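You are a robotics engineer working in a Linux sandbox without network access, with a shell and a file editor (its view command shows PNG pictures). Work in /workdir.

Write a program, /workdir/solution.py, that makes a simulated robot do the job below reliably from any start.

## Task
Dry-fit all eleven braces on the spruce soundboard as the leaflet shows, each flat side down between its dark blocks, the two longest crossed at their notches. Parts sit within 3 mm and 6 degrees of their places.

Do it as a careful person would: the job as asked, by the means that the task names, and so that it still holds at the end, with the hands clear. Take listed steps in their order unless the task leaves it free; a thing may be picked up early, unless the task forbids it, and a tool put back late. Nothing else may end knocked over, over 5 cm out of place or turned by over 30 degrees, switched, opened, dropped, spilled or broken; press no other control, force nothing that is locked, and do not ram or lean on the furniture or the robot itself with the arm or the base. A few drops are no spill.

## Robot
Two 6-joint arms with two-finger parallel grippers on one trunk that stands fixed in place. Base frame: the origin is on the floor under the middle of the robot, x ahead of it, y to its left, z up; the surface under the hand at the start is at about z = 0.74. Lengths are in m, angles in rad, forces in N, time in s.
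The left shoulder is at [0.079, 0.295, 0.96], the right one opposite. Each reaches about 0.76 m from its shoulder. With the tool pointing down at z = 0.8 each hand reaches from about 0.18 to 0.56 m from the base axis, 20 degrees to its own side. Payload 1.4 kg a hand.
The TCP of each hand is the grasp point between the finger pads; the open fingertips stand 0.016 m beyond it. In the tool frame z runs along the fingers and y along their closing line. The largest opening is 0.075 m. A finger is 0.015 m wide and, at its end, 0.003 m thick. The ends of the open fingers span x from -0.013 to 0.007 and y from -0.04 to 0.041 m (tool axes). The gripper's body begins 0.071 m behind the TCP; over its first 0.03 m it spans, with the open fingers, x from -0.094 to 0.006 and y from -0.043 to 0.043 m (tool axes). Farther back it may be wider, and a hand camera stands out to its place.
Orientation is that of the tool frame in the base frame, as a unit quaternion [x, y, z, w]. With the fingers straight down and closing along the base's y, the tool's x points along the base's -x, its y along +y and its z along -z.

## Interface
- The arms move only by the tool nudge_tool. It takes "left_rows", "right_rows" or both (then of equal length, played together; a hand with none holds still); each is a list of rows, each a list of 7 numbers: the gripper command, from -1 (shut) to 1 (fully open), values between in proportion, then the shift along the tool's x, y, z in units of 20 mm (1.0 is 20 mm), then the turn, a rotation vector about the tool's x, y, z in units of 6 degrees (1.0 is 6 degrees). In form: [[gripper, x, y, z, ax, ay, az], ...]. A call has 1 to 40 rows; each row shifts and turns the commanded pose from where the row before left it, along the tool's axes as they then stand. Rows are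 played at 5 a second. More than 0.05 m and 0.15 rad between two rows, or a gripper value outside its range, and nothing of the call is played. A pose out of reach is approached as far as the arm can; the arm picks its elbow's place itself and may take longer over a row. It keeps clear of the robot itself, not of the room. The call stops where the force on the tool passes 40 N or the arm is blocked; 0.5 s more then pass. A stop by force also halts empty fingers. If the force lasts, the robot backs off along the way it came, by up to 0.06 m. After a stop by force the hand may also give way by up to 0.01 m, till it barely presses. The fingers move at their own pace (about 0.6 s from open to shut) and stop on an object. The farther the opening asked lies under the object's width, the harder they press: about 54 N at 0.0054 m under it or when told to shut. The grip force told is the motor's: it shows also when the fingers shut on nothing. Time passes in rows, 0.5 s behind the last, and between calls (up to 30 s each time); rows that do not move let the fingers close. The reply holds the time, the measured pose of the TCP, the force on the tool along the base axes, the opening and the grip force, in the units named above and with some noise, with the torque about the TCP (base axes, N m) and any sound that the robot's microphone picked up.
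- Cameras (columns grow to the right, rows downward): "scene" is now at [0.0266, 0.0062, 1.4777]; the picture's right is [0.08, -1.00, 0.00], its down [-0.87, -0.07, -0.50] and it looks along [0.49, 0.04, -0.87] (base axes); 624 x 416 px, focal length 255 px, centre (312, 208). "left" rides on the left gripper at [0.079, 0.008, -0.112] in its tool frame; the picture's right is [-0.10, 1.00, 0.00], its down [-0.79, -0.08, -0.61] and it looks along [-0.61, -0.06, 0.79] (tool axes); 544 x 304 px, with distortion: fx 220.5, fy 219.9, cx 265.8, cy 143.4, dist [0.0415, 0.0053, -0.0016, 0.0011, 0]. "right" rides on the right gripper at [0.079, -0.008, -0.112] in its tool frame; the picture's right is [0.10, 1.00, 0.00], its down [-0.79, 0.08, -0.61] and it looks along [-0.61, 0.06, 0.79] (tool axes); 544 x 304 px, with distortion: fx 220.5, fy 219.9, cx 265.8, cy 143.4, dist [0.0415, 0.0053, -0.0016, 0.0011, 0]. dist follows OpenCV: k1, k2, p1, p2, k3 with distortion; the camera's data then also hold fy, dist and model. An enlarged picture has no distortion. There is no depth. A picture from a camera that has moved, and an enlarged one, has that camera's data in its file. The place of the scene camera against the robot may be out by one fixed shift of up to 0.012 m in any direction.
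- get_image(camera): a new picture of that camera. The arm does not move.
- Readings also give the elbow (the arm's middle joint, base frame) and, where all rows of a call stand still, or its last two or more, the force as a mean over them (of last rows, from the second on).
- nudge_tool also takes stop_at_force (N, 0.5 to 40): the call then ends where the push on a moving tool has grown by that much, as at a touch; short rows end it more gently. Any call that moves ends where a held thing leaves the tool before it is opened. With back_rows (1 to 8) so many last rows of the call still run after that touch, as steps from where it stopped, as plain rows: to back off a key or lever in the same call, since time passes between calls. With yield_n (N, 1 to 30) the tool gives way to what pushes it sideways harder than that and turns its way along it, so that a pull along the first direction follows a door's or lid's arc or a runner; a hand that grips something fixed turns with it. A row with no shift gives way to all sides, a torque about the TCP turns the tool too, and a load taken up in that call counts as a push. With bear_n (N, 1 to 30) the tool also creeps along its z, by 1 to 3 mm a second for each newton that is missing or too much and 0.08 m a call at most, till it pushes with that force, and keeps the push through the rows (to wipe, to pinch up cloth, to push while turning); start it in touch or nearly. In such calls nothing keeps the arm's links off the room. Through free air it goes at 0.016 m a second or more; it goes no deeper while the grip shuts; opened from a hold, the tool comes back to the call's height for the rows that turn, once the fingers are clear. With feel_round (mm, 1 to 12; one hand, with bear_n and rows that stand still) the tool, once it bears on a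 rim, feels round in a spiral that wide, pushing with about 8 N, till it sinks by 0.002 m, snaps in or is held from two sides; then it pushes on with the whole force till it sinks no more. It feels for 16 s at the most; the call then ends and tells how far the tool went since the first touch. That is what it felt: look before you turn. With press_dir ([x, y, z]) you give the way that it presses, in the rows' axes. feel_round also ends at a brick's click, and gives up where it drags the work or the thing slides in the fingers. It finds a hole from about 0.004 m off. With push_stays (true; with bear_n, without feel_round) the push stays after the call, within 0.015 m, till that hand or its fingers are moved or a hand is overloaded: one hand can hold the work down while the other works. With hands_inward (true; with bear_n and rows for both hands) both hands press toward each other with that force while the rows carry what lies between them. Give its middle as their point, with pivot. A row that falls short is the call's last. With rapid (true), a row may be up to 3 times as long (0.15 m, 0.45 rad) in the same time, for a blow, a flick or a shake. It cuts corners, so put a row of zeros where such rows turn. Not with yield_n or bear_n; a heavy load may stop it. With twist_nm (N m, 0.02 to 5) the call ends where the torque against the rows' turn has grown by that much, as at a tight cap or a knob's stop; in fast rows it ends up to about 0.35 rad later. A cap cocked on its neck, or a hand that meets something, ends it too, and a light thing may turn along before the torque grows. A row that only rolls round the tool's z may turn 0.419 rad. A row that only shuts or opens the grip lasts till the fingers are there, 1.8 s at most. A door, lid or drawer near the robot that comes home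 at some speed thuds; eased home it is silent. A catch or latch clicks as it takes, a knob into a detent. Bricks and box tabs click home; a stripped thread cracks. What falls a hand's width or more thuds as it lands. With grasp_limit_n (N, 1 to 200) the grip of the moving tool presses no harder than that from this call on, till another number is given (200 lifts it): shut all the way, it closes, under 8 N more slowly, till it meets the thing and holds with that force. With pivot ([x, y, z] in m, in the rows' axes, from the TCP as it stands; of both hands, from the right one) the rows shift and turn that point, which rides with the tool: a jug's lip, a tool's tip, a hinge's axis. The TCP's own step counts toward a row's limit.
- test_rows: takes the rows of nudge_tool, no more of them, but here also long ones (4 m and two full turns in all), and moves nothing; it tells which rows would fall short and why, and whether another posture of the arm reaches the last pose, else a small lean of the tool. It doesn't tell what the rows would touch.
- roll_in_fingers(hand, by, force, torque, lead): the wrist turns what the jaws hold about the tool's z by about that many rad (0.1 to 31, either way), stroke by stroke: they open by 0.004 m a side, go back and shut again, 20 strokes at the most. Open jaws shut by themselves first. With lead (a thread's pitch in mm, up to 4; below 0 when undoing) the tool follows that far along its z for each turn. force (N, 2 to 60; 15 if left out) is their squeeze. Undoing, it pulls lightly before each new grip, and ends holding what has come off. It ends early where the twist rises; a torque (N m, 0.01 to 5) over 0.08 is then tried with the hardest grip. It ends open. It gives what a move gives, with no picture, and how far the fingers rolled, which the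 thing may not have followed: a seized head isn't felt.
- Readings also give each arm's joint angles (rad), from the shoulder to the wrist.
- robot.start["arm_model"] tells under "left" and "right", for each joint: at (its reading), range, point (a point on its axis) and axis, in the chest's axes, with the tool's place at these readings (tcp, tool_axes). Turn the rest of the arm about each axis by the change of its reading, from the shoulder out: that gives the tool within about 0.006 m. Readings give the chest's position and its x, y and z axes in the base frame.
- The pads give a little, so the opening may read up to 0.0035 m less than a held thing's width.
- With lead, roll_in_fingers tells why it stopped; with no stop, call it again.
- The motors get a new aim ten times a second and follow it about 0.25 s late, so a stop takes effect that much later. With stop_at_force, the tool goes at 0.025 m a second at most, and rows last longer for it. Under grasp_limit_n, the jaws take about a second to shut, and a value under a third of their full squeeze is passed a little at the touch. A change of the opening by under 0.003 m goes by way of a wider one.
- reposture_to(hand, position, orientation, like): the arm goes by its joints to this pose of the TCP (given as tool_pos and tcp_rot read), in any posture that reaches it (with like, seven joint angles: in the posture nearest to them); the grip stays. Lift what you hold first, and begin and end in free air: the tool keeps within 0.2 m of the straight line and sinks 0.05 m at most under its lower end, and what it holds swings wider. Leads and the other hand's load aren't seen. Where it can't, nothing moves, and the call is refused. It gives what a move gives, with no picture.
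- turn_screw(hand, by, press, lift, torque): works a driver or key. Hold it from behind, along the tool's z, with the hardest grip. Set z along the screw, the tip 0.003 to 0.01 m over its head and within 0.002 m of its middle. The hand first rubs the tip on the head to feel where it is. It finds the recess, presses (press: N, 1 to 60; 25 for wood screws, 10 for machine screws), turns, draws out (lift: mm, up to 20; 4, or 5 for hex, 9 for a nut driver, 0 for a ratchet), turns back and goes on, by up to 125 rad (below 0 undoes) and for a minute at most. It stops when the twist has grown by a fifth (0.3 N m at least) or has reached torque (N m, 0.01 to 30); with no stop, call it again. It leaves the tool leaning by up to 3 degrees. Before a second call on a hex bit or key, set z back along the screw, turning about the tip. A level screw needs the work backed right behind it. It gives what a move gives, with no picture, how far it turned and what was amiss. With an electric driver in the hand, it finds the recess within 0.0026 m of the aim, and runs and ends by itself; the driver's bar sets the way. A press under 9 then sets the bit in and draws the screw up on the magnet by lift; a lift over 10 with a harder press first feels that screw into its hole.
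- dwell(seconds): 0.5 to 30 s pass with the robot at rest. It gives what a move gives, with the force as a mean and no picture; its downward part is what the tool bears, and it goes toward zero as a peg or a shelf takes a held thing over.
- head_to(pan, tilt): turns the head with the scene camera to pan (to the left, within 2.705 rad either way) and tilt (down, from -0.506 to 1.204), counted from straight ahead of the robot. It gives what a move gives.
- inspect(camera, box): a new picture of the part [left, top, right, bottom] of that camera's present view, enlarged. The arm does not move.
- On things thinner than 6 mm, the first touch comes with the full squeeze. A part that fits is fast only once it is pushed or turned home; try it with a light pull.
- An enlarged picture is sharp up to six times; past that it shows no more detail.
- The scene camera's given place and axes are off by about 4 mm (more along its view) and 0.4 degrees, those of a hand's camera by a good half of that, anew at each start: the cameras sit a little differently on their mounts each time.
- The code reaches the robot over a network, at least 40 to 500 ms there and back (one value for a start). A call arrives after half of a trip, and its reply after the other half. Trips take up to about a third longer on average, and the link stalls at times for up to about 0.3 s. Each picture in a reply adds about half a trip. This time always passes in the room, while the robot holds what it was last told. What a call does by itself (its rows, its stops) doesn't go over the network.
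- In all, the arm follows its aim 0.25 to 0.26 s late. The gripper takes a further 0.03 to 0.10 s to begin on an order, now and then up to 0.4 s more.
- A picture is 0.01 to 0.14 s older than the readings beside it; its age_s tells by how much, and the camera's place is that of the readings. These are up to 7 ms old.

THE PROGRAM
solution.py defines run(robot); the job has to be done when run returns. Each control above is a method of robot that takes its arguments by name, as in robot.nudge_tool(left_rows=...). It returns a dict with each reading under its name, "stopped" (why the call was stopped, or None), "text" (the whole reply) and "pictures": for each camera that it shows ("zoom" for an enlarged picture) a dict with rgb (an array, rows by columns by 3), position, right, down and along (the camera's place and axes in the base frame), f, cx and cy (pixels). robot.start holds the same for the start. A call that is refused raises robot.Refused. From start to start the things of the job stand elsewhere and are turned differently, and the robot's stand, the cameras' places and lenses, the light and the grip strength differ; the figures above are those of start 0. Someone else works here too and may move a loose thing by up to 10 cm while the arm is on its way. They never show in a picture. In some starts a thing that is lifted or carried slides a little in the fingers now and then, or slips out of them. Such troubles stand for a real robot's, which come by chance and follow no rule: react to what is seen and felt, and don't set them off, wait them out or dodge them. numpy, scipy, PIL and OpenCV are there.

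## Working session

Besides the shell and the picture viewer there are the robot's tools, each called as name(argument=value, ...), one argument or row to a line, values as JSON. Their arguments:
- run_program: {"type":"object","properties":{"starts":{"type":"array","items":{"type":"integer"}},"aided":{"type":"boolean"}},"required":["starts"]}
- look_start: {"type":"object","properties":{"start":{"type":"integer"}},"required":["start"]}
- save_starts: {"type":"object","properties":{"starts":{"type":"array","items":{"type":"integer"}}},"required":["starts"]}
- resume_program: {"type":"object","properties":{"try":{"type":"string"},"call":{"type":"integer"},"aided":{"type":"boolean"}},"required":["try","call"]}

Start 0 reads:
time: 0.0
left_tool_pos: [0.3292, 0.2186, 0.962]
left_tcp_rot: [0.001, 1.0, -0.007, 0.004]
left_ft_force: [0.1, 0.7, -0.5]
left_ft_torque: [0.01, -0.01, 0.0]
left_finger_gap: 0.075
left_grasp_force: 0.2
left_joint angles: [0.25, 0.187, 0.0, 1.691, 1.253, 1.56, 0.248]
left_elbow: [0.1271, 0.2832, 1.219]
right_tool_pos: [0.2711, -0.0503, 0.9625]
right_tcp_rot: [-0.002, 1.0, 0.001, 0.009]
right_ft_force: [0.6, 0.1, -0.6]
right_ft_torque: [-0.03, -0.01, 0.01]
right_finger_gap: 0.075
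right_grasp_force: 0.0
right_joint angles: [0.78, 0.314, 0.0, 1.527, 1.286, 1.583, 0.777]
right_elbow: [0.132, -0.2292, 1.2111]
chest position: [-0.0, 0.0002, 0.9599]
chest axes: [[1.0, 0.0, 0.0], [0.0, 1.0, 0.0], [0.0, 0.0, 1.0]]
head pan, tilt: [0.086, 1.052]
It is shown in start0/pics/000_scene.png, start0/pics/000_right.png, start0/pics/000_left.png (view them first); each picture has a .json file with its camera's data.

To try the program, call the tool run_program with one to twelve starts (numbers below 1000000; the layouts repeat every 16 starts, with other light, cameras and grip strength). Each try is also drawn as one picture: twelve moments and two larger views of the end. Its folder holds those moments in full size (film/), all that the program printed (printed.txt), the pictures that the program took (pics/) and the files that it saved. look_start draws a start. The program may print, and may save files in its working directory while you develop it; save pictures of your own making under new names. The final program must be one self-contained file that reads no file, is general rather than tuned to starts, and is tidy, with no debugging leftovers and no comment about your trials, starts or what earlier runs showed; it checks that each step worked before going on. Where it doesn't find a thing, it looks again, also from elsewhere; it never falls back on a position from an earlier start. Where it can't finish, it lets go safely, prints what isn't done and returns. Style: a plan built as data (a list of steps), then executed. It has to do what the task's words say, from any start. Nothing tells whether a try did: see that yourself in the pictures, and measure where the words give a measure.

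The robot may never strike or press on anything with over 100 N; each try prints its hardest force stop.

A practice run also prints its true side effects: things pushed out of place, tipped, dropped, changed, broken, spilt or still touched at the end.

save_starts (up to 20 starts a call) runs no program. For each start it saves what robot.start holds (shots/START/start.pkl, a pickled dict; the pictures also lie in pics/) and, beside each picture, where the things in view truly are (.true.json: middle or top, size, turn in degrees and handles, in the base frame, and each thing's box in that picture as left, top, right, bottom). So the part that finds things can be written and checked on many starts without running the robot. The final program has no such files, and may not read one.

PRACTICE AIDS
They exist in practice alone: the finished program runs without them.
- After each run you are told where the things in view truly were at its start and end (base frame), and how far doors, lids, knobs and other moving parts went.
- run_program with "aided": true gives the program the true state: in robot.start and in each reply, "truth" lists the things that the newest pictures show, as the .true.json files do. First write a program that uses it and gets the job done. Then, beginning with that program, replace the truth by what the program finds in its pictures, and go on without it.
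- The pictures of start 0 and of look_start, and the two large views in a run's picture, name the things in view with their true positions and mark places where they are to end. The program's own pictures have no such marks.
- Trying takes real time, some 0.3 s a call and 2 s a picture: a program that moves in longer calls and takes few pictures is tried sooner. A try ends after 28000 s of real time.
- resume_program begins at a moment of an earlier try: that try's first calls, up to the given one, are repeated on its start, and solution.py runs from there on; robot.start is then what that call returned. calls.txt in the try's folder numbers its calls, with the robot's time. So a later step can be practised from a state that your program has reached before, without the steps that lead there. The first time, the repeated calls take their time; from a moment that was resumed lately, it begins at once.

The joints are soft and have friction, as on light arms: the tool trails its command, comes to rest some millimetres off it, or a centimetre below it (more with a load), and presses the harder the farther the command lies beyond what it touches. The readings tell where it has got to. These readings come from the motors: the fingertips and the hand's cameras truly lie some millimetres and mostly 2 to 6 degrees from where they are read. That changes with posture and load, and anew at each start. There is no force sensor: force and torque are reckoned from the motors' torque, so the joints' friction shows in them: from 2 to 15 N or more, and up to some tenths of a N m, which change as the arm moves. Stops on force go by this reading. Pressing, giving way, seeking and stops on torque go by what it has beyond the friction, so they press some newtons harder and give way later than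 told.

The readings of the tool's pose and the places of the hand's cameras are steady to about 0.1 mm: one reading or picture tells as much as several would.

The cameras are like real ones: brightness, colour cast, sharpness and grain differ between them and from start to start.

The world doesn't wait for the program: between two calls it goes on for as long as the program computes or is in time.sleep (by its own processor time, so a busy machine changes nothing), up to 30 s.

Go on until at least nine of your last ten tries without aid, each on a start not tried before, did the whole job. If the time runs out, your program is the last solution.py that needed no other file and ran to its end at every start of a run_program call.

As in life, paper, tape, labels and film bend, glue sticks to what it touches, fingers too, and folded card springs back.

```bash
cd /workdir && ls -laR . | head -50 && cat start0/pics/*.json; nproc; free -g; python3 -V; python3 -c "import cv2, scipy, numpy; print(cv2.__version__, scipy.__version__, numpy.__version__)"; pip list 2>/dev/null
```

```text
.:
total 16
drwxr-xr-x  4 agent agent 4096 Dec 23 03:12 .
drwxr-xr-x 22 root  root  4096 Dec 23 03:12 ..
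drwxr-xr-x  2 agent agent 4096 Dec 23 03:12 pics
drwxr-xr-x  3 agent agent 4096 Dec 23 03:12 start0

./pics:
total 8
drwxr-xr-x 2 agent agent 4096 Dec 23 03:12 .
drwxr-xr-x 4 agent agent 4096 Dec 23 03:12 ..

./start0:
total 12
drwxr-xr-x 3 agent agent 4096 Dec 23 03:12 .
drwxr-xr-x 4 agent agent 4096 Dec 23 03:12 ..
drwxr-xr-x 2 agent agent 4096 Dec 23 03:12 pics

./start0/pics:
total 924
drwxr-xr-x 2 agent agent   4096 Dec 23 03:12 .
drwxr-xr-x 3 agent agent   4096 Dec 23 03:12 ..
-rw-r--r-- 1 agent agent    278 Jan  1  1970 000_left.json
-rw-r--r-- 1 agent agent 231169 Jan  1  1970 000_left.png
-rw-r--r-- 1 agent agent    278 Jan  1  1970 000_right.json
-rw-r--r-- 1 agent agent 238755 Jan  1  1970 000_right.png
-rw-r--r-- 1 agent agent    197 Jan  1  1970 000_scene.json
-rw-r--r-- 1 agent agent 447296 Jan  1  1970 000_scene.png
{"position": [0.2489, 0.2286, 1.0728], "right": [0.1011, 0.9948, -0.0136], "down": [0.7826, -0.0711, 0.6185], "along": [0.6143, -0.0732, -0.7857], "f": 220.5, "cx": 265.8, "cy": 143.4, "fy": 219.9, "dist": [0.0415, 0.0053, -0.0016, 0.0011, 0], "model": "radial", "age_s": 0.034}{"position": [0.1888, -0.0587, 1.0739], "right": [-0.0988, 0.9951, -0.0007], "down": [0.7763, 0.0776, 0.6256], "along": [0.6225, 0.0613, -0.7802], "f": 220.5, "cx": 265.8, "cy": 143.4, "fy": 219.9, "dist": [0.0415, 0.0053, -0.0016, 0.0011, 0], "model": "radial", "age_s": 0.054}{"position": [0.0266, 0.0062, 1.4777], "right": [0.0848, -0.9964, 0.0], "down": [-0.8657, -0.0736, -0.4951], "along": [0.4933, 0.042, -0.8689], "f": 255.4, "cx": 312.0, "cy": 208.0, "age_s": 0.029}2
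               total        used        free      shared  buff/cache   available
Mem:               3           0           3           0           0           3
Swap:              0           0           0
Python 3.13.15
4.12.0 1.16.1 2.3.5
```

View /workdir/start0/pics/000_scene.png

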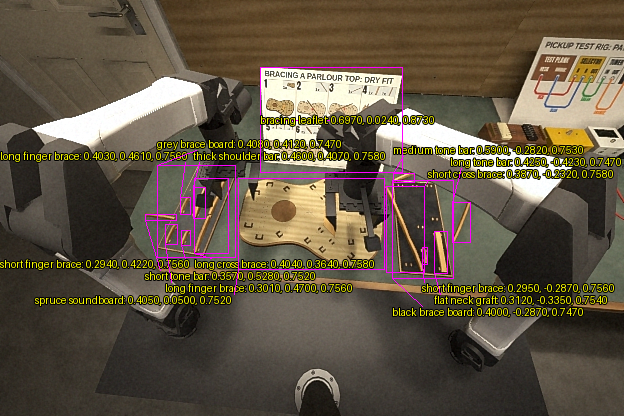

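View /workdir/start0/pics/000_right.png

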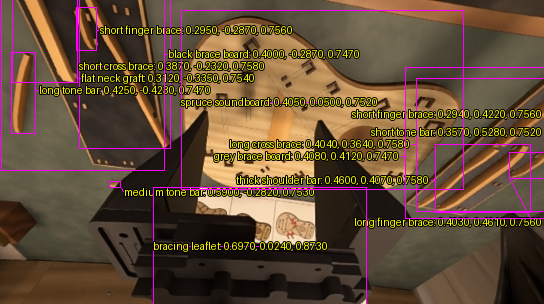

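View /workdir/start0/pics/000_left.png

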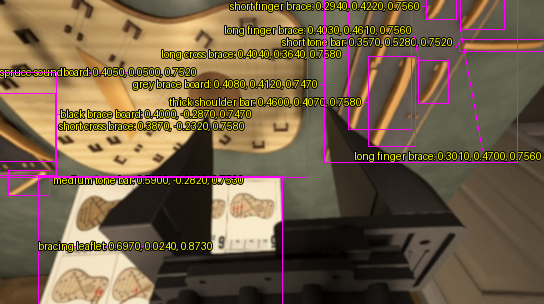

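save_starts(
  starts=[0,1,2,3,4,5,6,7,8,9,10,11,12,13,14,15],
)

```text
shots/0: start.pkl, pics/000_scene.true.json, pics/000_right.true.json, pics/000_left.true.json
shots/1: start.pkl, pics/000_scene.true.json, pics/000_right.true.json, pics/000_left.true.json
shots/2: start.pkl, pics/000_scene.true.json, pics/000_right.true.json, pics/000_left.true.json
shots/3: start.pkl, pics/000_scene.true.json, pics/000_right.true.json, pics/000_left.true.json
shots/4: start.pkl, pics/000_scene.true.json, pics/000_right.true.json, pics/000_left.true.json
shots/5: start.pkl, pics/000_scene.true.json, pics/000_right.true.json, pics/000_left.true.json
shots/6: start.pkl, pics/000_scene.true.json, pics/000_right.true.json, pics/000_left.true.json
shots/7: start.pkl, pics/000_scene.true.json, pics/000_right.true.json, pics/000_left.true.json
shots/8: start.pkl, pics/000_scene.true.json, pics/000_right.true.json, pics/000_left.true.json
shots/9: start.pkl, pics/000_scene.true.json, pics/000_right.true.json, pics/000_left.true.json
shots/10: start.pkl, pics/000_scene.true.json, pics/000_right.true.json, pics/000_left.true.json
shots/11: start.pkl, pics/000_scene.true.json, pics/000_right.true.json, pics/000_left.true.json
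shots/12: start.pkl, pics/000_scene.true.json, pics/000_right.true.json, pics/000_left.true.json
shots/13: start.pkl, pics/000_scene.true.json, pics/000_right.true.json, pics/000_left.true.json
shots/14: start.pkl, pics/000_scene.true.json, pics/000_right.true.json, pics/000_left.true.json
shots/15: start.pkl, pics/000_scene.true.json, pics/000_right.true.json, pics/000_left.true.json
```

look_start(
  start=1,
)

```text
time: 0.0
left_tool_pos: [0.3319, 0.2085, 0.9619]
left_tcp_rot: [0.0, 1.0, 0.008, -0.012]
left_ft_force: [-0.4, 0.8, -0.2]
left_ft_torque: [-0.03, 0.04, -0.01]
left_finger_gap: 0.0749
left_grasp_force: 0.2
left_joint angles: [0.286, 0.243, 0.0, 1.628, 1.299, 1.58, 0.286]
left_elbow: [0.1401, 0.276, 1.2159]
right_tool_pos: [0.2675, -0.0647, 0.9627]
right_tcp_rot: [-0.002, 1.0, 0.002, 0.007]
right_ft_force: [0.2, 0.6, -0.1]
right_ft_torque: [0.0, 0.0, -0.01]
right_finger_gap: 0.0749
right_grasp_force: 0.1
right_joint angles: [0.756, 0.265, 0.0, 1.59, 1.272, 1.578, 0.752]
right_elbow: [0.1251, -0.2391, 1.215]
chest position: [0.0, -0.0001, 0.9599]
chest axes: [[1.0, 0.0, 0.0], [0.0, 1.0, 0.0], [0.0, 0.0, 1.0]]
head pan, tilt: [0.087, 1.105]
pictures: runs/002_start1/pics/000_scene.png, runs/002_start1/pics/000_right.png, runs/002_start1/pics/000_left.png
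```

```bash
cd /workdir && ls shots/0/pics && cat shots/0/pics/000_scene.true.json; echo; python3 -c "
import pickle
d=pickle.load(open('shots/0/start.pkl','rb'))
for k,v in d.items():
    if k!='pictures': print(k,':',v)
for c,p in d['pictures'].items():
    print(c,{k:(v if k!='rgb' else v.shape) for k,v in p.items()})
"
```

```text
000_left.json
000_left.png
000_left.true.json
000_right.json
000_right.png
000_right.true.json
000_scene.json
000_scene.png
000_scene.true.json
{"time_s": 0.0, "things": [{"name": "long cross brace", "centre": [0.404, 0.364, 0.758], "size": [0.308, 0.008, 0.016], "yaw": -5.0, "tilt": 0, "foot_top_z": [0.75, 0.766], "box": [194, 178, 228, 253]}, {"name": "thick shoulder bar", "centre": [0.46, 0.407, 0.758], "size": [0.196, 0.012, 0.017], "yaw": -5.0, "tilt": 0, "foot_top_z": [0.75, 0.767], "box": [193, 187, 205, 218]}, {"name": "short finger brace", "centre": [0.294, 0.422, 0.756], "size": [0.047, 0.006, 0.012], "yaw": -5.0, "tilt": 0, "foot_top_z": [0.75, 0.762], "box": [181, 230, 190, 245]}, {"name": "short tone bar", "centre": [0.357, 0.528, 0.752], "size": [0.106, 0.007, 0.013], "yaw": 84.0, "tilt": 6, "foot_top_z": [0.74, 0.765], "box": [145, 214, 176, 220]}, {"name": "long finger brace", "centre": [0.403, 0.461, 0.756], "size": [0.062, 0.006, 0.012], "yaw": -5.0, "tilt": 0, "foot_top_z": [0.75, 0.762], "box": [180, 197, 190, 214]}, {"name": "long finger brace", "centre": [0.301, 0.47, 0.756], "size": [0.062, 0.006, 0.012], "yaw": -5.0, "tilt": 0, "foot_top_z": [0.75, 0.762], "box": [165, 224, 177, 244]}, {"name": "short cross brace", "centre": [0.387, -0.232, 0.758], "size": [0.29, 0.008, 0.016], "yaw": -163.0, "tilt": 0, "foot_top_z": [0.75, 0.766], "box": [386, 186, 424, 272]}, {"name": "long tone bar", "centre": [0.425, -0.423, 0.747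], "size": [0.17, 0.007, 0.015], "yaw": 152.0, "tilt": 0, "foot_top_z": [0.74, 0.755], "box": [452, 202, 470, 242]}, {"name": "short finger brace", "centre": [0.295, -0.287, 0.756], "size": [0.047, 0.006, 0.012], "yaw": 0.0, "tilt": 0, "foot_top_z": [0.75, 0.762], "box": [422, 247, 427, 264]}, {"name": "medium tone bar", "centre": [0.59, -0.282, 0.753], "size": [0.144, 0.007, 0.014], "yaw": 120.0, "tilt": 8, "foot_top_z": [0.74, 0.765], "box": [393, 173, 414, 182]}, {"name": "flat neck graft", "centre": [0.312, -0.335, 0.754], "size": [0.124, 0.015, 0.009], "yaw": 0.0, "tilt": 0, "foot_top_z": [0.75, 0.759], "box": [434, 231, 447, 273]}, {"name": "spruce soundboard", "centre": [0.405, 0.05, 0.752], "size": [0.45, 0.329, 0.025], "yaw": -90.0, "tilt": 0, "foot_top_z": [0.74, 0.765], "box": [238, 178, 384, 269]}, {"name": "grey brace board", "centre": [0.408, 0.412, 0.747], "size": [0.146, 0.32, 0.014], "yaw": -95.0, "tilt": 0, "foot_top_z": [0.74, 0.753], "box": [157, 165, 235, 257]}, {"name": "black brace board", "centre": [0.4, -0.287, 0.747], "size": [0.146, 0.32, 0.014], "yaw": -90.0, "tilt": 0, "foot_top_z": [0.74, 0.753], "box": [392, 180, 453, 278]}, {"name": "bracing leaflet", "centre": [0.697, 0.024, 0.873], "size": [0.42, 0.193, 0.265], "yaw": -91.0, "tilt": 0, "foot_top_z": [0.74, 1.005], "box": [260, 67, 402, 172]}]}
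stopped : None
text : time: 0.0
left_tool_pos: [0.3292, 0.2186, 0.962]
left_tcp_rot: [0.001, 1.0, -0.007, 0.004]
left_ft_force: [0.1, 0.7, -0.5]
left_ft_torque: [0.01, -0.01, 0.0]
left_finger_gap: 0.075
left_grasp_force: 0.2
left_joint angles: [0.25, 0.187, 0.0, 1.691, 1.253, 1.56, 0.248]
left_elbow: [0.1271, 0.2832, 1.219]
right_tool_pos: [0.2711, -0.0503, 0.9625]
right_tcp_rot: [-0.002, 1.0, 0.001, 0.009]
right_ft_force: [0.6, 0.1, -0.6]
right_ft_torque: [-0.03, -0.01, 0.01]
right_finger_gap: 0.075
right_grasp_force: 0.0
right_joint angles: [0.78, 0.314, 0.0, 1.527, 1.286, 1.583, 0.777]
right_elbow: [0.132, -0.2292, 1.2111]
chest position: [-0.0, 0.0002, 0.9599]
chest axes: [[1.0, 0.0, 0.0], [0.0, 1.0, 0.0], [0.0, 0.0, 1.0]]
head pan, tilt: [0.086, 1.052]
time : 0.0
left_tool_pos : [0.3292, 0.2186, 0.962]
left_tcp_rot : [0.001, 1.0, -0.007, 0.004]
left_ft_force : [0.1, 0.7, -0.5]
left_ft_torque : [0.01, -0.01, 0.0]
left_finger_gap : 0.075
left_grasp_force : 0.2
left_joint angles : [0.25, 0.187, 0.0, 1.691, 1.253, 1.56, 0.248]
left_elbow : [0.1271, 0.2832, 1.219]
right_tool_pos : [0.2711, -0.0503, 0.9625]
right_tcp_rot : [-0.002, 1.0, 0.001, 0.009]
right_ft_force : [0.6, 0.1, -0.6]
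right_ft_torque : [-0.03, -0.01, 0.01]
right_finger_gap : 0.075
right_grasp_force : 0.0
right_joint angles : [0.78, 0.314, 0.0, 1.527, 1.286, 1.583, 0.777]
right_elbow : [0.132, -0.2292, 1.2111]
chest position : [-0.0, 0.0002, 0.9599]
chest axes : [[1.0, 0.0, 0.0], [0.0, 1.0, 0.0], [0.0, 0.0, 1.0]]
head pan, tilt : [0.086, 1.052]
arm_model : {'left': {'at': [0.24906, 0.18658, 0.0, 1.69087, 1.25262, 1.55963, 0.24731], 'range': [[-2.58309, 3.01942], [-1.53589, 2.05949], [0.0, 0.0], [0.03491, 3.05433], [-1.53589, 1.53589], [0.03491, 3.10669], [-2.05949, 2.05949]], 'point': [[0.06, 0.3, -0.0409], [0.0794, 0.295, 0.0], [0.0794, 0.295, 0.0], [0.1268, 0.283, 0.2594], [0.3708, 0.2209, 0.2426], [0.4099, 0.211, 0.1691], [0.3719, 0.2203, 0.1334]], 'axis': [[0.0, 0.0, -1.0], [0.2465, 0.9691, 0.0], [0.0, 0.0, 0.0], [0.2465, 0.9691, 0.0], [0.2465, 0.9691, 0.0], [0.9691, -0.2465, 0.0115], [-0.0084, 0.0136, 0.9999]], 'slides': [False, False, False, False, False, False, False], 'tcp': [0.329, 0.2186, 0.002], 'tool_axes': [[-1.0, 0.0018, -0.0084], [0.0019, 0.9999, -0.0136], [0.0084, -0.0136, -0.9999]]}, 'right': {'at': [0.78069, 0.31381, 0.0, 1.52664, 1.28683, 1.58266, 0.7772], 'range': [[-2.58309, 3.01942], [-1.53589, 2.05949], [0.0, 0.0], [0.03491, 3.05433], [-1.53589, 1.53589], [0.03491, 3.10669], [-2.05949, 2.05949]], 'point': [[0.06, -0.3, -0.0409], [0.0742, -0.2859, 0.0], [0.0742, -0.2859, 0.0], [0.1321, -0.2286, 0.2511], [0.3112, -0.0511, 0.2437], [0.34, -0.0226, 0.1702], [0.3126, -0.0503, 0.1344]], 'axis': [[0.0, 0.0, 1.0], [-0.7038, 0.7104, 0.0], [0.0, 0.0, 0.0], [-0.7038, 0.7104, 0.0], [-0.7038, 0.7104, 0.0], [-0.7104, -0.7037, -0.0143], [0.0185, 0.0017, -0.9998]], 'slides': [False, False, False, False, False, False, False], 'tcp': [0.2711, -0.0503, 0.0026], 'tool_axes': [[-0.9998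, -0.0033, -0.0185], [-0.0033, 1.0, 0.0016], [0.0185, 0.0017, -0.9998]]}}
scene {'position': array([0.0266, 0.0062, 1.4777]), 'right': array([ 0.0848, -0.9964,  0.    ]), 'down': array([-0.8657, -0.0736, -0.4951]), 'along': array([ 0.4933,  0.042 , -0.8689]), 'f': 255.4, 'cx': 312.0, 'cy': 208.0, 'age_s': 0.029, 'rgb': (416, 624, 3)}
right {'position': array([ 0.1888, -0.0587,  1.0739]), 'right': array([-9.880e-02,  9.951e-01, -7.000e-04]), 'down': array([0.7763, 0.0776, 0.6256]), 'along': array([ 0.6225,  0.0613, -0.7802]), 'f': 220.5, 'cx': 265.8, 'cy': 143.4, 'fy': 219.9, 'dist': array([ 0.0415,  0.0053, -0.0016,  0.0011,  0.    ]), 'model': 'radial', 'age_s': 0.054, 'rgb': (304, 544, 3)}
left {'position': array([0.2489, 0.2286, 1.0728]), 'right': array([ 0.1011,  0.9948, -0.0136]), 'down': array([ 0.7826, -0.0711,  0.6185]), 'along': array([ 0.6143, -0.0732, -0.7857]), 'f': 220.5, 'cx': 265.8, 'cy': 143.4, 'fy': 219.9, 'dist': array([ 0.0415,  0.0053, -0.0016,  0.0011,  0.    ]), 'model': 'radial', 'age_s': 0.034, 'rgb': (304, 544, 3)}
```

View /workdir/runs/002_start1/pics/000_scene.png

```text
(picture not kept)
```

```bash
cd /workdir && mkdir -p dev && cat > dev/tab.py <<'E'
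import json,glob
for s in range(16):
    th={}
    for c in ['scene','left','right']:
        for t in json.load(open(f'shots/{s}/pics/000_{c}.true.json'))['things']:
            th[(t['name'],tuple(t['centre']))]=t
    print('--',s)
    for k,t in sorted(th.items()):
        ex={a:b for a,b in t.items() if a not in('name','centre','size','yaw','tilt','foot_top_z','box')}
        print(f"{t['name'][:18]:18s}",t['centre'],t['size'],t['yaw'],t['tilt'],ex if ex else '')
E
python3 dev/tab.py | head -100
python3 -c "
from PIL import Image
ims=[Image.open(f'shots/{s}/pics/000_scene.png').crop((120,40,520,300)) for s in range(16)]
W=Image.new('RGB',(1600,1040))
for i,m in enumerate(ims): W.paste(m,(400*(i%4),260*(i//4)))
W.save('dev/all.png')"
```

```text
-- 0
black brace board  [0.4, -0.287, 0.747] [0.146, 0.32, 0.014] -90.0 0 
bracing leaflet    [0.697, 0.024, 0.873] [0.42, 0.193, 0.265] -91.0 0 
flat neck graft    [0.312, -0.335, 0.754] [0.124, 0.015, 0.009] 0.0 0 
grey brace board   [0.408, 0.412, 0.747] [0.146, 0.32, 0.014] -95.0 0 
long cross brace   [0.404, 0.364, 0.758] [0.308, 0.008, 0.016] -5.0 0 
long finger brace  [0.301, 0.47, 0.756] [0.062, 0.006, 0.012] -5.0 0 
long finger brace  [0.403, 0.461, 0.756] [0.062, 0.006, 0.012] -5.0 0 
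long tone bar      [0.425, -0.423, 0.747] [0.17, 0.007, 0.015] 152.0 0 
medium tone bar    [0.59, -0.282, 0.753] [0.144, 0.007, 0.014] 120.0 8 
short cross brace  [0.387, -0.232, 0.758] [0.29, 0.008, 0.016] -163.0 0 
short finger brace [0.294, 0.422, 0.756] [0.047, 0.006, 0.012] -5.0 0 
short finger brace [0.295, -0.287, 0.756] [0.047, 0.006, 0.012] 0.0 0 
short tone bar     [0.357, 0.528, 0.752] [0.106, 0.007, 0.013] 84.0 6 
spruce soundboard  [0.405, 0.05, 0.752] [0.45, 0.329, 0.025] -90.0 0 
thick shoulder bar [0.46, 0.407, 0.758] [0.196, 0.012, 0.017] -5.0 0 
-- 1
black brace board  [0.439, -0.267, 0.747] [0.146, 0.32, 0.014] -90.0 0 
flat neck graft    [0.317, -0.351, 0.753] [0.124, 0.015, 0.009] 84.0 8 
grey brace board   [0.452, 0.378, 0.747] [0.146, 0.32, 0.014] -86.0 0 
long cross brace   [0.456, 0.33, 0.758] [0.308, 0.008, 0.016] 4.0 0 
long finger brace  [0.333, 0.437, 0.756] [0.062, 0.006, 0.012] 72.0 0 
long finger brace  [0.439, 0.425, 0.756] [0.062, 0.006, 0.012] 4.0 0 
long tone bar      [0.435, -0.429, 0.747] [0.17, 0.007, 0.015] -29.0 0 
medium tone bar    [0.495, -0.317, 0.757] [0.144, 0.007, 0.014] -24.0 0 
short cross brace  [0.439, -0.219, 0.758] [0.29, 0.008, 0.016] 0.0 0 
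short finger brace [0.338, 0.369, 0.756] [0.047, 0.006, 0.012] 4.0 0 
short finger brace [0.394, -0.274, 0.756] [0.047, 0.006, 0.012] 76.0 0 
short tone bar     [0.479, 0.482, 0.752] [0.106, 0.007, 0.013] 151.0 10 
spruce soundboard  [0.455, 0.05, 0.752] [0.45, 0.329, 0.025] -90.0 0 
thick shoulder bar [0.504, 0.382, 0.758] [0.196, 0.012, 0.017] 4.0 0 
-- 2
black brace board  [0.498, -0.379, 0.747] [0.146, 0.32, 0.014] -91.0 0 
flat neck graft    [0.518, -0.408, 0.754] [0.124, 0.015, 0.009] 164.0 0 
grey brace board   [0.459, 0.294, 0.747] [0.146, 0.32, 0.014] -95.0 0 
long cross brace   [0.454, 0.246, 0.758] [0.308, 0.008, 0.016] -5.0 0 
long finger brace  [0.352, 0.352, 0.756] [0.062, 0.006, 0.012] -5.0 0 
long finger brace  [0.453, 0.343, 0.756] [0.062, 0.006, 0.012] -5.0 0 
long tone bar      [0.386, -0.534, 0.747] [0.17, 0.007, 0.015] -132.0 0 
medium tone bar    [0.568, -0.504, 0.747] [0.144, 0.007, 0.014] 7.0 0 
short cross brace  [0.499, -0.331, 0.758] [0.29, 0.008, 0.016] -1.0 0 
short finger brace [0.344, 0.304, 0.756] [0.047, 0.006, 0.012] -5.0 0 
short finger brace [0.393, -0.377, 0.756] [0.047, 0.006, 0.012] -1.0 0 
short tone bar     [0.58, 0.332, 0.756] [0.106, 0.007, 0.013] -8.0 0 
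spruce soundboard  [0.455, -0.05, 0.752] [0.45, 0.329, 0.025] -90.0 0 
thick shoulder bar [0.396, 0.384, 0.748] [0.196, 0.012, 0.017] -7.0 0 
-- 3
black brace board  [0.55, -0.287, 0.747] [0.146, 0.32, 0.014] -90.0 0 
flat neck graft    [0.45, -0.428, 0.744] [0.124, 0.015, 0.009] 80.0 0 
grey brace board   [0.545, 0.368, 0.747] [0.146, 0.32, 0.014] -89.0 0 
long cross brace   [0.546, 0.32, 0.758] [0.308, 0.008, 0.016] 1.0 0 
long finger brace  [0.432, 0.414, 0.756] [0.062, 0.006, 0.012] 1.0 0 
long finger brace  [0.534, 0.416, 0.756] [0.062, 0.006, 0.012] 1.0 0 
long tone bar      [0.55, -0.192, 0.747] [0.17, 0.007, 0.015] 0.0 0 
medium tone bar    [0.601, -0.432, 0.747] [0.144, 0.007, 0.014] 42.0 0 
short cross brace  [0.55, -0.239, 0.758] [0.29, 0.008, 0.016] 0.0 0 
short finger brace [0.445, -0.287, 0.756] [0.047, 0.006, 0.012] 0.0 0 
short finger brace [0.453, 0.358, 0.756] [0.047, 0.006, 0.012] -118.0 0 
short tone bar     [0.406, 0.569, 0.746] [0.106, 0.007, 0.013] -135.0 0 
thick shoulder bar [0.664, 0.508, 0.748] [0.196, 0.012, 0.017] -168.0 0 
-- 4
black brace board  [0.45, -0.337, 0.747] [0.146, 0.32, 0.014] -90.0 0 
flat neck graft    [0.354, -0.446, 0.744] [0.124, 0.015, 0.009] -177.0 0 
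grey brace board   [0.443, 0.329, 0.747] [0.146, 0.32, 0.014] -94.0 0 
long cross brace   [0.44, 0.281, 0.758] [0.308, 0.008, 0.016] -4.0 0 
long finger brace  [0.34, 0.399, 0.756] [0.062, 0.006, 0.012] 97.0 0 
long finger brace  [0.437, 0.378, 0.756] [0.062, 0.006, 0.012] -4.0 0 
long tone bar      [0.512, -0.337, 0.757] [0.17, 0.007, 0.015] 0.0 0 
medium tone bar    [0.585, -0.432, 0.755] [0.144, 0.007, 0.014] -73.0 6 
short cross brace  [0.45, -0.289, 0.758] [0.29, 0.008, 0.016] 0.0 0 
short finger brace [0.342, 0.321, 0.756] [0.047, 0.006, 0.012] 163.0 0 
short finger brace [0.383, -0.327, 0.756] [0.047, 0.006, 0.012] -150.0 0 
short tone bar     [0.281, 0.428, 0.746] [0.106, 0.007, 0.013] 68.0 0 
spruce soundboard  [0.455, 0.0, 0.752] [0.45, 0.329, 0.025] -90.0 0 
thick shoulder bar [0.495, 0.325, 0.758] [0.196, 0.012, 0.017] -4.0 0 
-- 5
black brace board  [0.507, -0.246, 0.747] [0.146, 0.32, 0.014] -88.0 0 
flat neck graft    [0.572, -0.334, 0.75] [0.124, 0.015, 0.009] 171.0 16 
grey brace board   [0.5, 0.437, 0.747] [0.146, 0.32, 0.014] -90.0 0 
long cross brace   [0.5, 0.389, 0.758] [0.308, 0.008, 0.016] 0.0 0 
long finger brace  [0.388, 0.485, 0.756] [0.062, 0.006, 0.012] 0.0 0 
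long finger brace  [0.478, 0.472, 0.756] [0.062, 0.006, 0.012] 22.0 0 
long tone bar      [0.694, -0.244, 0.755] [0.17, 0.007, 0.015] -20.0 5 
medium tone bar    [0.434, -0.366, 0.753] [0.144, 0.007, 0.014] -66.0 5 
short cross brace  [0.505, -0.198, 0.758] [0.29, 0.008, 0.016] 2.0 0 
short finger brace [0.373, 0.437, 0.756] [0.047, 0.006, 0.012] -178.0 0 
short finger brace [0.394, -0.228, 0.756] [0.047, 0.006, 0.012] 175.0 0 
short tone bar     [0.766, 0.442, 0.746] [0.106, 0.007, 0.013] -77.0 0 
thick shoulder bar [0.39, 0.534, 0.748] [0.196, 0.012, 0.017] -9.0 0 
-- 6
black brace board  [0.476, -0.225, 0.747] [0.146, 0.32, 0.014] -86.0 0 
flat neck graft    [0.454, -0.349, 0.75] [0.124, 0.015, 0.009] 96.0 5 
grey brace board   [0.453, 0.426, 0.747] [0.146, 0.32, 0.014] -90.0 0 
long cross brace   [0.452, 0.378, 0.758] [0.308, 0.008, 0.016] 0.0 0 
long finger brace  [0.341, 0.474, 0.756] [0.062, 0.006, 0.012] 0.0 0 
long finger brace  [0.434, 0.455, 0.756] [0.062, 0.006, 0.012] -175.0 0 
long tone bar      [0.538, -0.221, 0.757] [0.17, 0.007, 0.015] 4.0 0 
medium tone bar    [0.347, -0.327, 0.754] [0.144, 0.007, 0.014] -131.0 8 
short cross brace  [0.473, -0.177, 0.758] [0.29, 0.008, 0.016] 4.0 0 
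short finger brace [0.338, 0.426, 0.756] [0.047, 0.006, 0.012] 0.0 0 
```

View /workdir/dev/all.png

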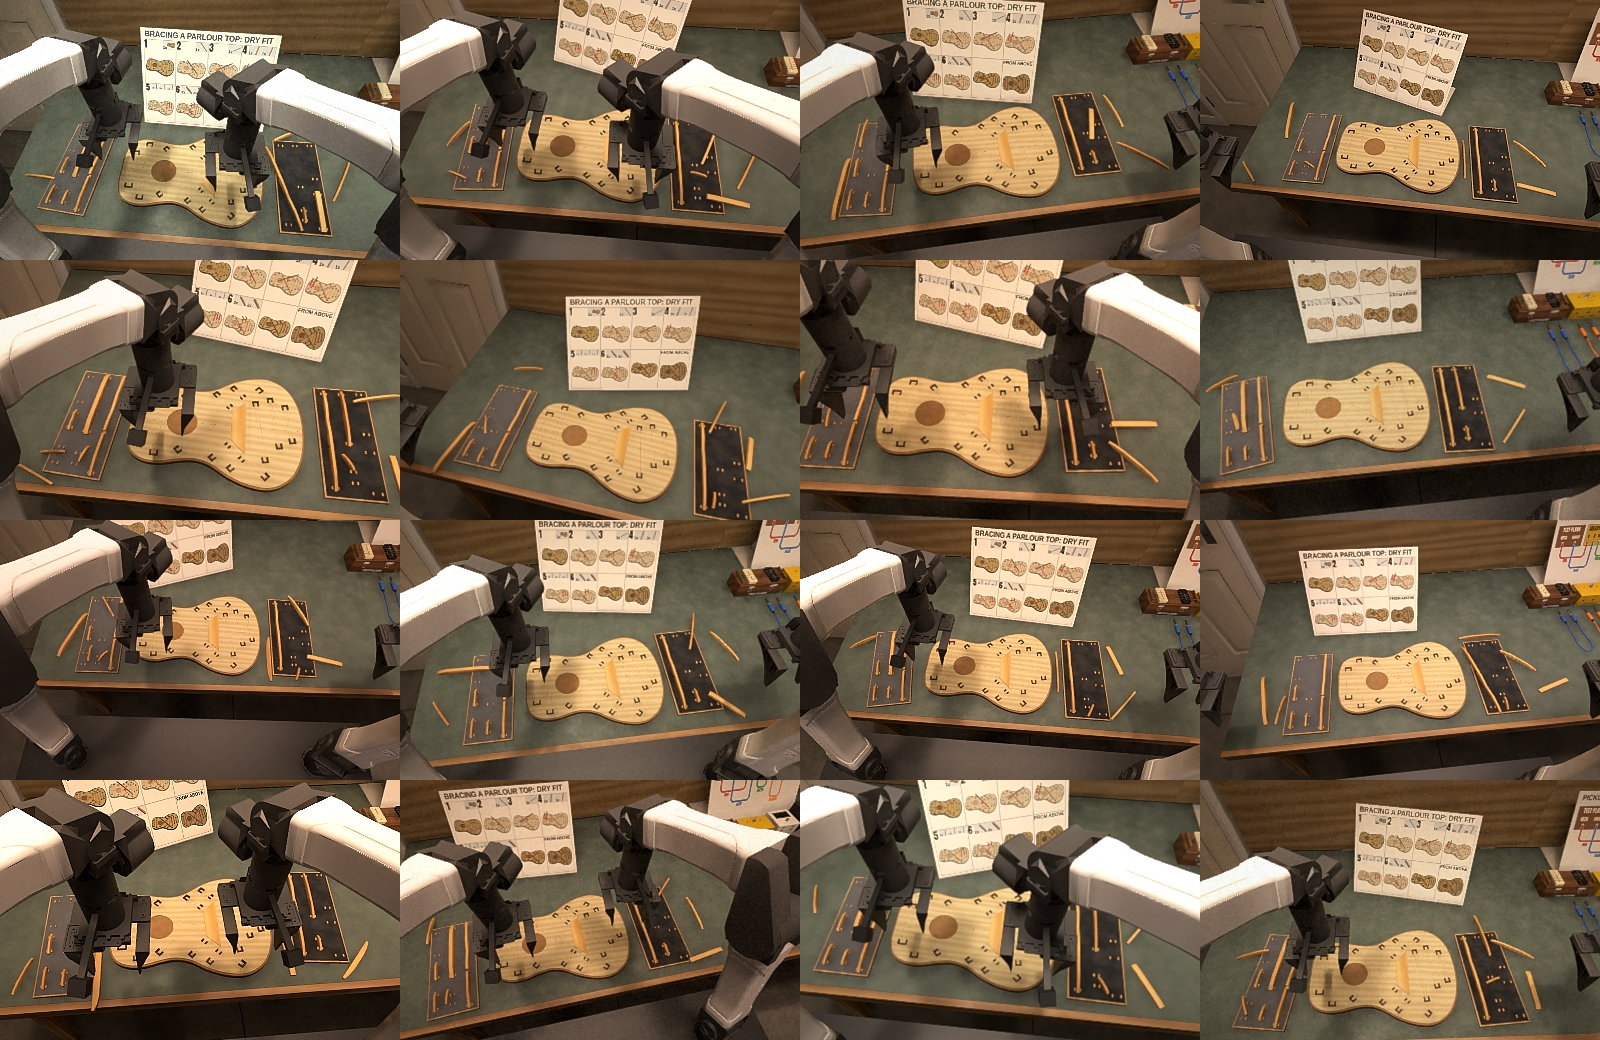

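```bash
cd /workdir && python3 - <<'E'
import json,pickle,numpy as np
from collections import defaultdict
D=defaultdict(list)
for s in range(16):
    th={}
    for c in ['scene','left','right']:
        for t in json.load(open(f'shots/{s}/pics/000_{c}.true.json'))['things']:
            th[(t['name'],tuple(t['centre']))]=t
    for t in th.values(): D[t['name']].append((s,t['centre'][0],t['centre'][1],int(t['yaw']),t['tilt']))
    d=pickle.load(open(f'shots/{s}/start.pkl','rb'))
    print(s,len(th),d['left_tool_pos'],d['right_tool_pos'],d['chest position'],d['head pan, tilt'],d['pictures']['scene']['position'],d['pictures']['scene']['f'],d['pictures']['left']['f'])
for k,v in D.items():
    a=np.array(v)
    print(k,len(v),'x',a[:,1].min(),a[:,1].max(),'y',a[:,2].min(),a[:,2].max(),'tilt',a[:,4].max(), 'yaw',a[:,3].astype(int).tolist())
print(D['spruce soundboard'])
E
cat > solution.py <<'E'
import pickle
def run(robot):
    out=[]
    for box in ([265,40,385,160],[270,45,330,85],[330,55,390,95],[270,85,330,125],[325,100,385,140],[250,150,390,243],[250,155,320,202],[315,155,385,202],[315,195,385,242],[195,140,300,225],[380,155,490,245]):
        r=robot.inspect(camera="scene",box=box)
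        out.append(r)
        print(r['text'])
        print({k:(v if k!='rgb' else v.shape) for k,v in r['pictures']['zoom'].items()})
    print(robot.start.get('truth'))
    pickle.dump(out,open('z.pkl','wb'))
E
```

```text
0 15 [0.3292, 0.2186, 0.962] [0.2711, -0.0503, 0.9625] [-0.0, 0.0002, 0.9599] [0.086, 1.052] [0.0266 0.0062 1.4777] 255.4 220.5
1 14 [0.3319, 0.2085, 0.9619] [0.2675, -0.0647, 0.9627] [0.0, -0.0001, 0.9599] [0.087, 1.105] [0.0225 0.0059 1.4741] 268.0 220.5
2 14 [0.3176, 0.1106, 0.9629] [0.2483, -0.4835, 0.961] [-0.0001, 0.0001, 0.9598] [-0.134, 1.082] [ 0.0239 -0.0094  1.4756] 270.5 220.5
3 13 [0.2555, 0.4706, 0.9611] [0.2702, -0.4549, 0.961] [-0.0001, 0.0001, 0.96] [0.115, 1.011] [0.0296 0.0088 1.4809] 240.2 220.5
4 14 [0.316, 0.1044, 0.9635] [0.2594, -0.4715, 0.9949] [0.0002, 0.0, 0.9599] [0.101, 1.04] [0.0274 0.0075 1.4786] 319.9 220.5
5 13 [0.2281, 0.4984, 0.9615] [0.2869, -0.4237, 0.9603] [-0.0001, 0.0002, 0.9601] [0.241, 0.932] [0.0332 0.0195 1.487 ] 286.5 220.5
6 14 [0.3107, 0.2449, 0.9955] [0.3234, -0.0979, 0.9627] [0.0001, 0.0, 0.96] [0.051, 1.061] [0.0261 0.0037 1.477 ] 317.2 220.5
7 13 [0.2505, 0.4825, 0.9609] [0.2731, -0.4493, 0.9625] [0.0, 0.0, 0.9601] [-0.101, 1.08] [ 0.0243 -0.0071  1.4757] 272.2 220.5
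8 14 [0.3101, 0.1197, 0.9633] [0.2593, -0.4678, 0.9601] [0.0001, -0.0001, 0.96] [0.03, 1.201] [0.0146 0.0018 1.4678] 234.9 220.5
9 14 [0.3158, 0.1173, 0.9628] [0.2382, -0.4866, 0.9604] [0.0002, 0.0002, 0.96] [-0.12, 1.094] [ 0.0231 -0.0084  1.4748] 243.2 220.5
10 14 [0.3434, 0.1975, 0.9628] [0.278, -0.4426, 0.9608] [-0.0001, -0.0, 0.9601] [0.077, 1.096] [0.0232 0.0053 1.4746] 234.3 220.5
11 13 [0.2967, 0.402, 0.9611] [0.2131, -0.5142, 0.9978] [0.0001, 0.0001, 0.9599] [-0.105, 1.018] [ 0.0292 -0.008   1.4804] 242.5 220.5
12 14 [0.2577, 0.0886, 1.0139] [0.2972, -0.1517, 0.9897] [-0.0001, -0.0001, 0.96] [-0.082, 1.054] [ 0.0265 -0.006   1.4776] 305.3 220.5
13 14 [0.3091, 0.1146, 0.964] [0.3513, -0.1776, 0.9625] [0.0001, 0.0, 0.9601] [-0.213, 1.08] [ 0.0231 -0.015   1.4758] 248.6 220.5
14 14 [0.3256, 0.2186, 0.9615] [0.266, -0.0539, 0.9625] [0.0, 0.0, 0.96] [0.11, 1.077] [0.0244 0.0077 1.4759] 302.3 220.5
15 14 [0.3077, 0.1305, 0.9627] [0.2562, -0.4682, 0.9603] [0.0001, -0.0002, 0.96] [-0.035, 0.988] [ 0.0317 -0.0027  1.4825] 258.3 220.5
long cross brace 16 x 0.4 0.546 y 0.175 0.389 tilt 0.0 yaw [-5, 4, -5, 1, -4, 0, 0, 10, 0, 0, 11, -1, 0, 3, -1, -6]
thick shoulder bar 16 x 0.378 0.664 y 0.201 0.575 tilt 90.0 yaw [-5, 4, -7, -168, -4, -9, 3, 10, 161, -94, 11, -168, 0, 3, -1, -6]
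short finger brace 32 x 0.285 0.453 y -0.437 0.437 tilt 0.0 yaw [-5, 0, 4, 76, -5, -1, -118, 0, 163, -150, -178, 175, 0, 4, 10, -3, -34, 160, 0, 1, 11, 154, -1, -6, 0, -5, 176, 0, -1, -153, -6, 111]
short tone bar 16 x 0.281 0.766 y 0.319 0.587 tilt 10.0 yaw [84, 151, -8, -135, 68, -77, 112, -57, -148, -144, -58, -10, -18, -7, 19, 102]
long finger brace 32 x 0.288 0.534 y 0.271 0.485 tilt 90.0 yaw [-5, -5, 4, 72, -5, -5, 1, 1, -4, 97, 22, 0, -175, 0, 22, 10, 0, 178, 0, 0, 11, 11, -1, -1, 0, 0, 3, 3, -1, -1, -6, -155]
short cross brace 16 x 0.387 0.55 y -0.38 -0.177 tilt 0.0 yaw [-163, 0, -1, 0, 0, 2, 4, -3, -2, 1, 0, -169, -5, 0, -1, 4]
long tone bar 16 x 0.386 0.694 y -0.534 -0.192 tilt 90.0 yaw [152, -29, -132, 0, 0, -20, 4, -3, 178, 159, -180, -89, -5, 137, -1, -174]
medium tone bar 16 x 0.347 0.613 y -0.546 -0.282 tilt 90.0 yaw [120, -24, 7, 42, -73, -66, -131, 137, -157, -158, -42, 48, 135, 0, -38, -118]
flat neck graft 16 x 0.272 0.572 y -0.635 -0.305 tilt 16.0 yaw [0, 84, 164, 80, -177, 171, 96, 63, 80, 48, -164, -73, -179, -80, 27, -3]
spruce soundboard 12 x 0.405 0.505 y -0.05 0.1 tilt 0.0 yaw [-90, -90, -90, -90, -90, -90, -90, -90, -90, -90, -90, -90]
grey brace board 16 x 0.4 0.545 y 0.223 0.437 tilt 0.0 yaw [-95, -86, -95, -89, -94, -90, -90, -80, -90, -90, -79, -91, -90, -87, -91, -96]
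black brace board 16 x 0.399 0.55 y -0.437 -0.225 tilt 0.0 yaw [-90, -90, -91, -90, -90, -88, -86, -93, -92, -89, -90, -90, -95, -90, -91, -86]
bracing leaflet 1 x 0.697 0.697 y 0.024 0.024 tilt 0.0 yaw [-91]
[(0, 0.405, 0.05, -90, 0), (1, 0.455, 0.05, -90, 0), (2, 0.455, -0.05, -90, 0), (4, 0.455, 0.0, -90, 0), (6, 0.455, 0.1, -90, 0), (8, 0.505, 0.0, -90, 0), (9, 0.405, -0.05, -90, 0), (10, 0.455, 0.05, -90, 0), (12, 0.505, -0.05, -90, 0), (13, 0.455, 0.0, -90, 0), (14, 0.455, 0.1, -90, 0), (15, 0.405, 0.0, -90, 0)]
```

run_program(
  starts=[3],
  aided=true,
)

```text
start 3: the program ran to its end; ended at 1 s after 11 calls; force stops 0; side effects: none; picture: runs/003_start3/film.png
truly, at the start (base frame, m): long cross brace middle [0.546, 0.32, 0.758], turned 1.0 degrees; thick shoulder bar middle [0.664, 0.508, 0.748], turned -168.0 degrees; short finger brace middle [0.453, 0.358, 0.756], turned -118.0 degrees; short tone bar middle [0.406, 0.569, 0.746], turned -135.0 degrees; long finger brace middle [0.534, 0.416, 0.756], turned 1.0 degrees; long finger brace middle [0.432, 0.414, 0.756], turned 1.0 degrees; short cross brace middle [0.55, -0.239, 0.758], turned 0.0 degrees; long tone bar middle [0.55, -0.192, 0.747], turned 0.0 degrees; short finger brace middle [0.445, -0.287, 0.756], turned 0.0 degrees; medium tone bar middle [0.601, -0.432, 0.747], turned 42.0 degrees; flat neck graft middle [0.45, -0.428, 0.744], turned 80.0 degrees; grey brace board middle [0.545, 0.368, 0.747], turned -89.0 degrees; black brace board middle [0.55, -0.287, 0.747], turned -90.0 degrees
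truly, at the end (base frame, m): long cross brace middle [0.546, 0.32, 0.758], turned 1.0 degrees; thick shoulder bar middle [0.664, 0.508, 0.748], turned -168.0 degrees; short finger brace middle [0.453, 0.358, 0.756], turned -118.0 degrees; short tone bar middle [0.406, 0.569, 0.746], turned -135.0 degrees; long finger brace middle [0.534, 0.416, 0.756], turned 1.0 degrees; long finger brace middle [0.432, 0.414, 0.756], turned 1.0 degrees; short cross brace middle [0.55, -0.239, 0.758], turned 0.0 degrees; long tone bar middle [0.55, -0.192, 0.747], turned 0.0 degrees; short finger brace middle [0.445, -0.287, 0.756], turned 0.0 degrees; medium tone bar middle [0.601, -0.432, 0.747], turned 42.0 degrees; flat neck graft middle [0.45, -0.428, 0.744], turned 80.0 degrees; grey brace board middle [0.545, 0.368, 0.747], turned -89.0 degrees; black brace board middle [0.55, -0.287, 0.747], turned -90.0 degrees
 f, cx and cy of its own
{'position': array([0.0296, 0.0088, 1.4809]), 'right': array([ 0.1151, -0.9934,  0.    ]), 'down': array([-0.8411, -0.0975, -0.532 ]), 'along': array([ 0.5285,  0.0613, -0.8467]), 'f': 1175.7, 'cx': 627.7, 'cy': 332.8, 'age_s': 0.032, 'rgb': (416, 624, 3)}
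4.62 times; it has an f, cx and cy of its own
{'position': array([0.0296, 0.0088, 1.4809]), 'right': array([ 0.1151, -0.9934,  0.    ]), 'down': array([-0.8411, -0.0975, -0.532 ]), 'along': array([ 0.5285,  0.0613, -0.8467]), 'f': 1110.4, 'cx': -256.5, 'cy': 245.0, 'age_s': 0.045, 'rgb': (416, 624, 3)}
[{'name': 'long cross brace', 'centre': [0.546, 0.32, 0.758], 'size': [0.308, 0.008, 0.016], 'yaw': 1.0, 'tilt': 0, 'foot_top_z': [0.75, 0.766]}, {'name': 'thick shoulder bar', 'centre': [0.664, 0.508, 0.748], 'size': [0.196, 0.012, 0.017], 'yaw': -168.0, 'tilt': 0, 'foot_top_z': [0.74, 0.757]}, {'name': 'short finger brace', 'centre': [0.453, 0.358, 0.756], 'size': [0.047, 0.006, 0.012], 'yaw': -118.0, 'tilt': 0, 'foot_top_z': [0.75, 0.762]}, {'name': 'short tone bar', 'centre': [0.406, 0.569, 0.746], 'size': [0.106, 0.007, 0.013], 'yaw': -135.0, 'tilt': 0, 'foot_top_z': [0.74, 0.753]}, {'name': 'long finger brace', 'centre': [0.534, 0.416, 0.756], 'size': [0.062, 0.006, 0.012], 'yaw': 1.0, 'tilt': 0, 'foot_top_z': [0.75, 0.762]}, {'name': 'long finger brace', 'centre': [0.432, 0.414, 0.756], 'size': [0.062, 0.006, 0.012], 'yaw': 1.0, 'tilt': 0, 'foot_top_z': [0.75, 0.762]}, {'name': 'short cross brace', 'centre': [0.55, -0.239, 0.758], 'size': [0.29, 0.008, 0.016], 'yaw': 0.0, 'tilt': 0, 'foot_top_z': [0.75, 0.766]}, {'name': 'long tone bar', 'centre': [0.55, -0.192, 0.747], 'size': [0.17, 0.007, 0.015], 'yaw': 0.0, 'tilt': 0, 'foot_top_z': [0.74, 0.755]}, {'name': 'short finger brace', 'centre': [0.445, -0.287, 0.756], 'size': [0.047, 0.006, 0.012], 'yaw': 0.0, 'tilt': 0, 'foot_top_z': [0.75, 0.762]}, {'name': 'medium tone bar', 'centre': [0.601, -0.432, 0.747], 'size': [0.144, 0.007, 0.014], 'yaw': 42.0, 'tilt': 0, 'foot_top_z': [0.74, 0.754]}, {'name': 'flat neck graft',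 'centre': [0.45, -0.428, 0.744], 'size': [0.124, 0.015, 0.009], 'yaw': 80.0, 'tilt': 0, 'foot_top_z': [0.74, 0.749]}, {'name': 'grey brace board', 'centre': [0.545, 0.368, 0.747], 'size': [0.146, 0.32, 0.014], 'yaw': -89.0, 'tilt': 0, 'foot_top_z': [0.74, 0.753]}, {'name': 'black brace board', 'centre': [0.55, -0.287, 0.747], 'size': [0.146, 0.32, 0.014], 'yaw': -90.0, 'tilt': 0, 'foot_top_z': [0.74, 0.753]}]
```

```bash
cd /workdir && ls runs/003_start3 runs/003_start3/pics runs/003_start3/film; head -c 1500 runs/003_start3/printed.txt; cat runs/003_start3/calls.txt; python3 dev/tab.py | awk '/^--/{s=$2} {if ($NF+0>12 && $1!="--") print s, $0}'
```

```text
runs/003_start3:
calls.txt
film
film.png
pics
printed.txt
solution.py
z.pkl

runs/003_start3/film:
00_0s.png
01_0s.png
02_0s.png
03_0s.png
04_0s.png
05_0s.png
06_1s.png
07_1s.png
08_1s.png
09_1s.png
10_1s.png
11_1s.png

runs/003_start3/pics:
000_left.json
000_left.png
000_right.json
000_right.png
000_scene.json
000_scene.png
001_zoom.json
001_zoom.png
002_zoom.json
002_zoom.png
003_zoom.json
003_zoom.png
004_zoom.json
004_zoom.png
005_zoom.json
005_zoom.png
006_zoom.json
006_zoom.png
007_zoom.json
007_zoom.png
008_zoom.json
008_zoom.png
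009_zoom.json
009_zoom.png
010_zoom.json
010_zoom.png
011_zoom.json
011_zoom.png
3.47 times; it has an f, cx and cy of its own
{'position': array([0.0296, 0.0088, 1.4809]), 'right': array([ 0.1151, -0.9934,  0.    ]), 'down': array([-0.8411, -0.0975, -0.532 ]), 'along': array([ 0.5285,  0.0613, -0.8467]), 'f': 832.8, 'cx': 266.9, 'cy': 582.4, 'age_s': 0.045, 'rgb': (416, 624, 3)}
10.40 times; it has an f, cx and cy of its own
{'position': array([0.0296, 0.0088, 1.4809]), 'right': array([ 0.1151, -0.9934,  0.    ]), 'down': array([-0.8411, -0.0975, -0.532 ]), 'along': array([ 0.5285,  0.0613, -0.8467]), 'f': 2498.4, 'cx': 436.8, 'cy': 1695.2, 'age_s': 0.026, 'rgb': (416, 624, 3)}
10.40 times; it has an f, cx and cy of its own
{'position': array([0.0296, 0.0088, 1.4809]), 'right': array([ 0.1151, -0.9934,  0.    ]), 'down': array([-0.8411, -0.0975, -0.532 ]), 'along': array([ 0.5285,  0.0613, -0.8467]), 'f': 2498.4, 'cx': -187.2, 'cy': 1591.2, 'age_s': 0.029, 'rgb': (416, 624, 3)}
10.40 times; it has an f, cx and cy of its own
{'position': array([0.0296, 0.0088, 1.4809]), 'right': array([ 0.1151, -0.9934,  0.    ]), 'down': array([-0.8411, -0.0975, -0.532 ]), 'along': array([ 0.5285,  0.0613, -0.8467]), 'f': 2498.4, 'cx': 436.8, 'cy': 1279.2, 'age_s': 0.043, 'rgb': (416, 624, 3)}
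10.40 times; it has an f, cx and cy of its own
{'position': array([0.0296, 0.0088, 1.4809]), 'right': array([ 0.1151, -0.9934,  0.    ]), 'down': array([-0.8411, -0.0975, -0.532 ]), 'along': array([ 0.5285,  0.0613, -0.8467]), 'f': 2498.4, 'cx': -135.2, 'cy': 1123.2, 'age_s': 0.0331 0.1 s inspect
2 0.1 s inspect
3 0.2 s inspect
4 0.3 s inspect
5 0.4 s inspect
6 0.6 s inspect
7 0.6 s inspect
8 0.7 s inspect
9 0.8 s inspect
10 0.9 s inspect
11 1.0 s inspect
5 flat neck graft    [0.572, -0.334, 0.75] [0.124, 0.015, 0.009] 171.0 16 
7 long finger brace  [0.488, 0.415, 0.753] [0.062, 0.006, 0.012] 22.0 90 
8 long tone bar      [0.412, -0.25, 0.743] [0.17, 0.007, 0.015] 178.0 90 
12 medium tone bar    [0.367, -0.487, 0.743] [0.144, 0.007, 0.014] 135.0 90 
12 thick shoulder bar [0.378, 0.201, 0.746] [0.196, 0.012, 0.017] 0.0 90 
```

View /workdir/runs/003_start3/film.png

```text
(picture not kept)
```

```bash
cd /workdir && cat > dev/mont.py <<'E'
import sys
from PIL import Image
out=sys.argv[1]; cols=int(sys.argv[2]); sc=float(sys.argv[3]); fs=sys.argv[4:]
ims=[Image.open(f).convert('RGB') for f in fs]
ims=[m.resize((int(m.width*sc),int(m.height*sc)),Image.LANCZOS) for m in ims]
w=max(m.width for m in ims);h=max(m.height for m in ims)
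W=Image.new('RGB',(w*cols,h*((len(ims)+cols-1)//cols)))
for i,m in enumerate(ims): W.paste(m,(w*(i%cols),h*(i//cols)))
W.save(out)
E
P=runs/003_start3/pics; python3 dev/mont.py dev/a.png 2 1.2 $P/00[2-5]_zoom.png;  python3 dev/mont.py dev/b.png 2 1.2 $P/00[6-9]_zoom.png $P/01[01]_zoom.png
```

```text
(no output)
```

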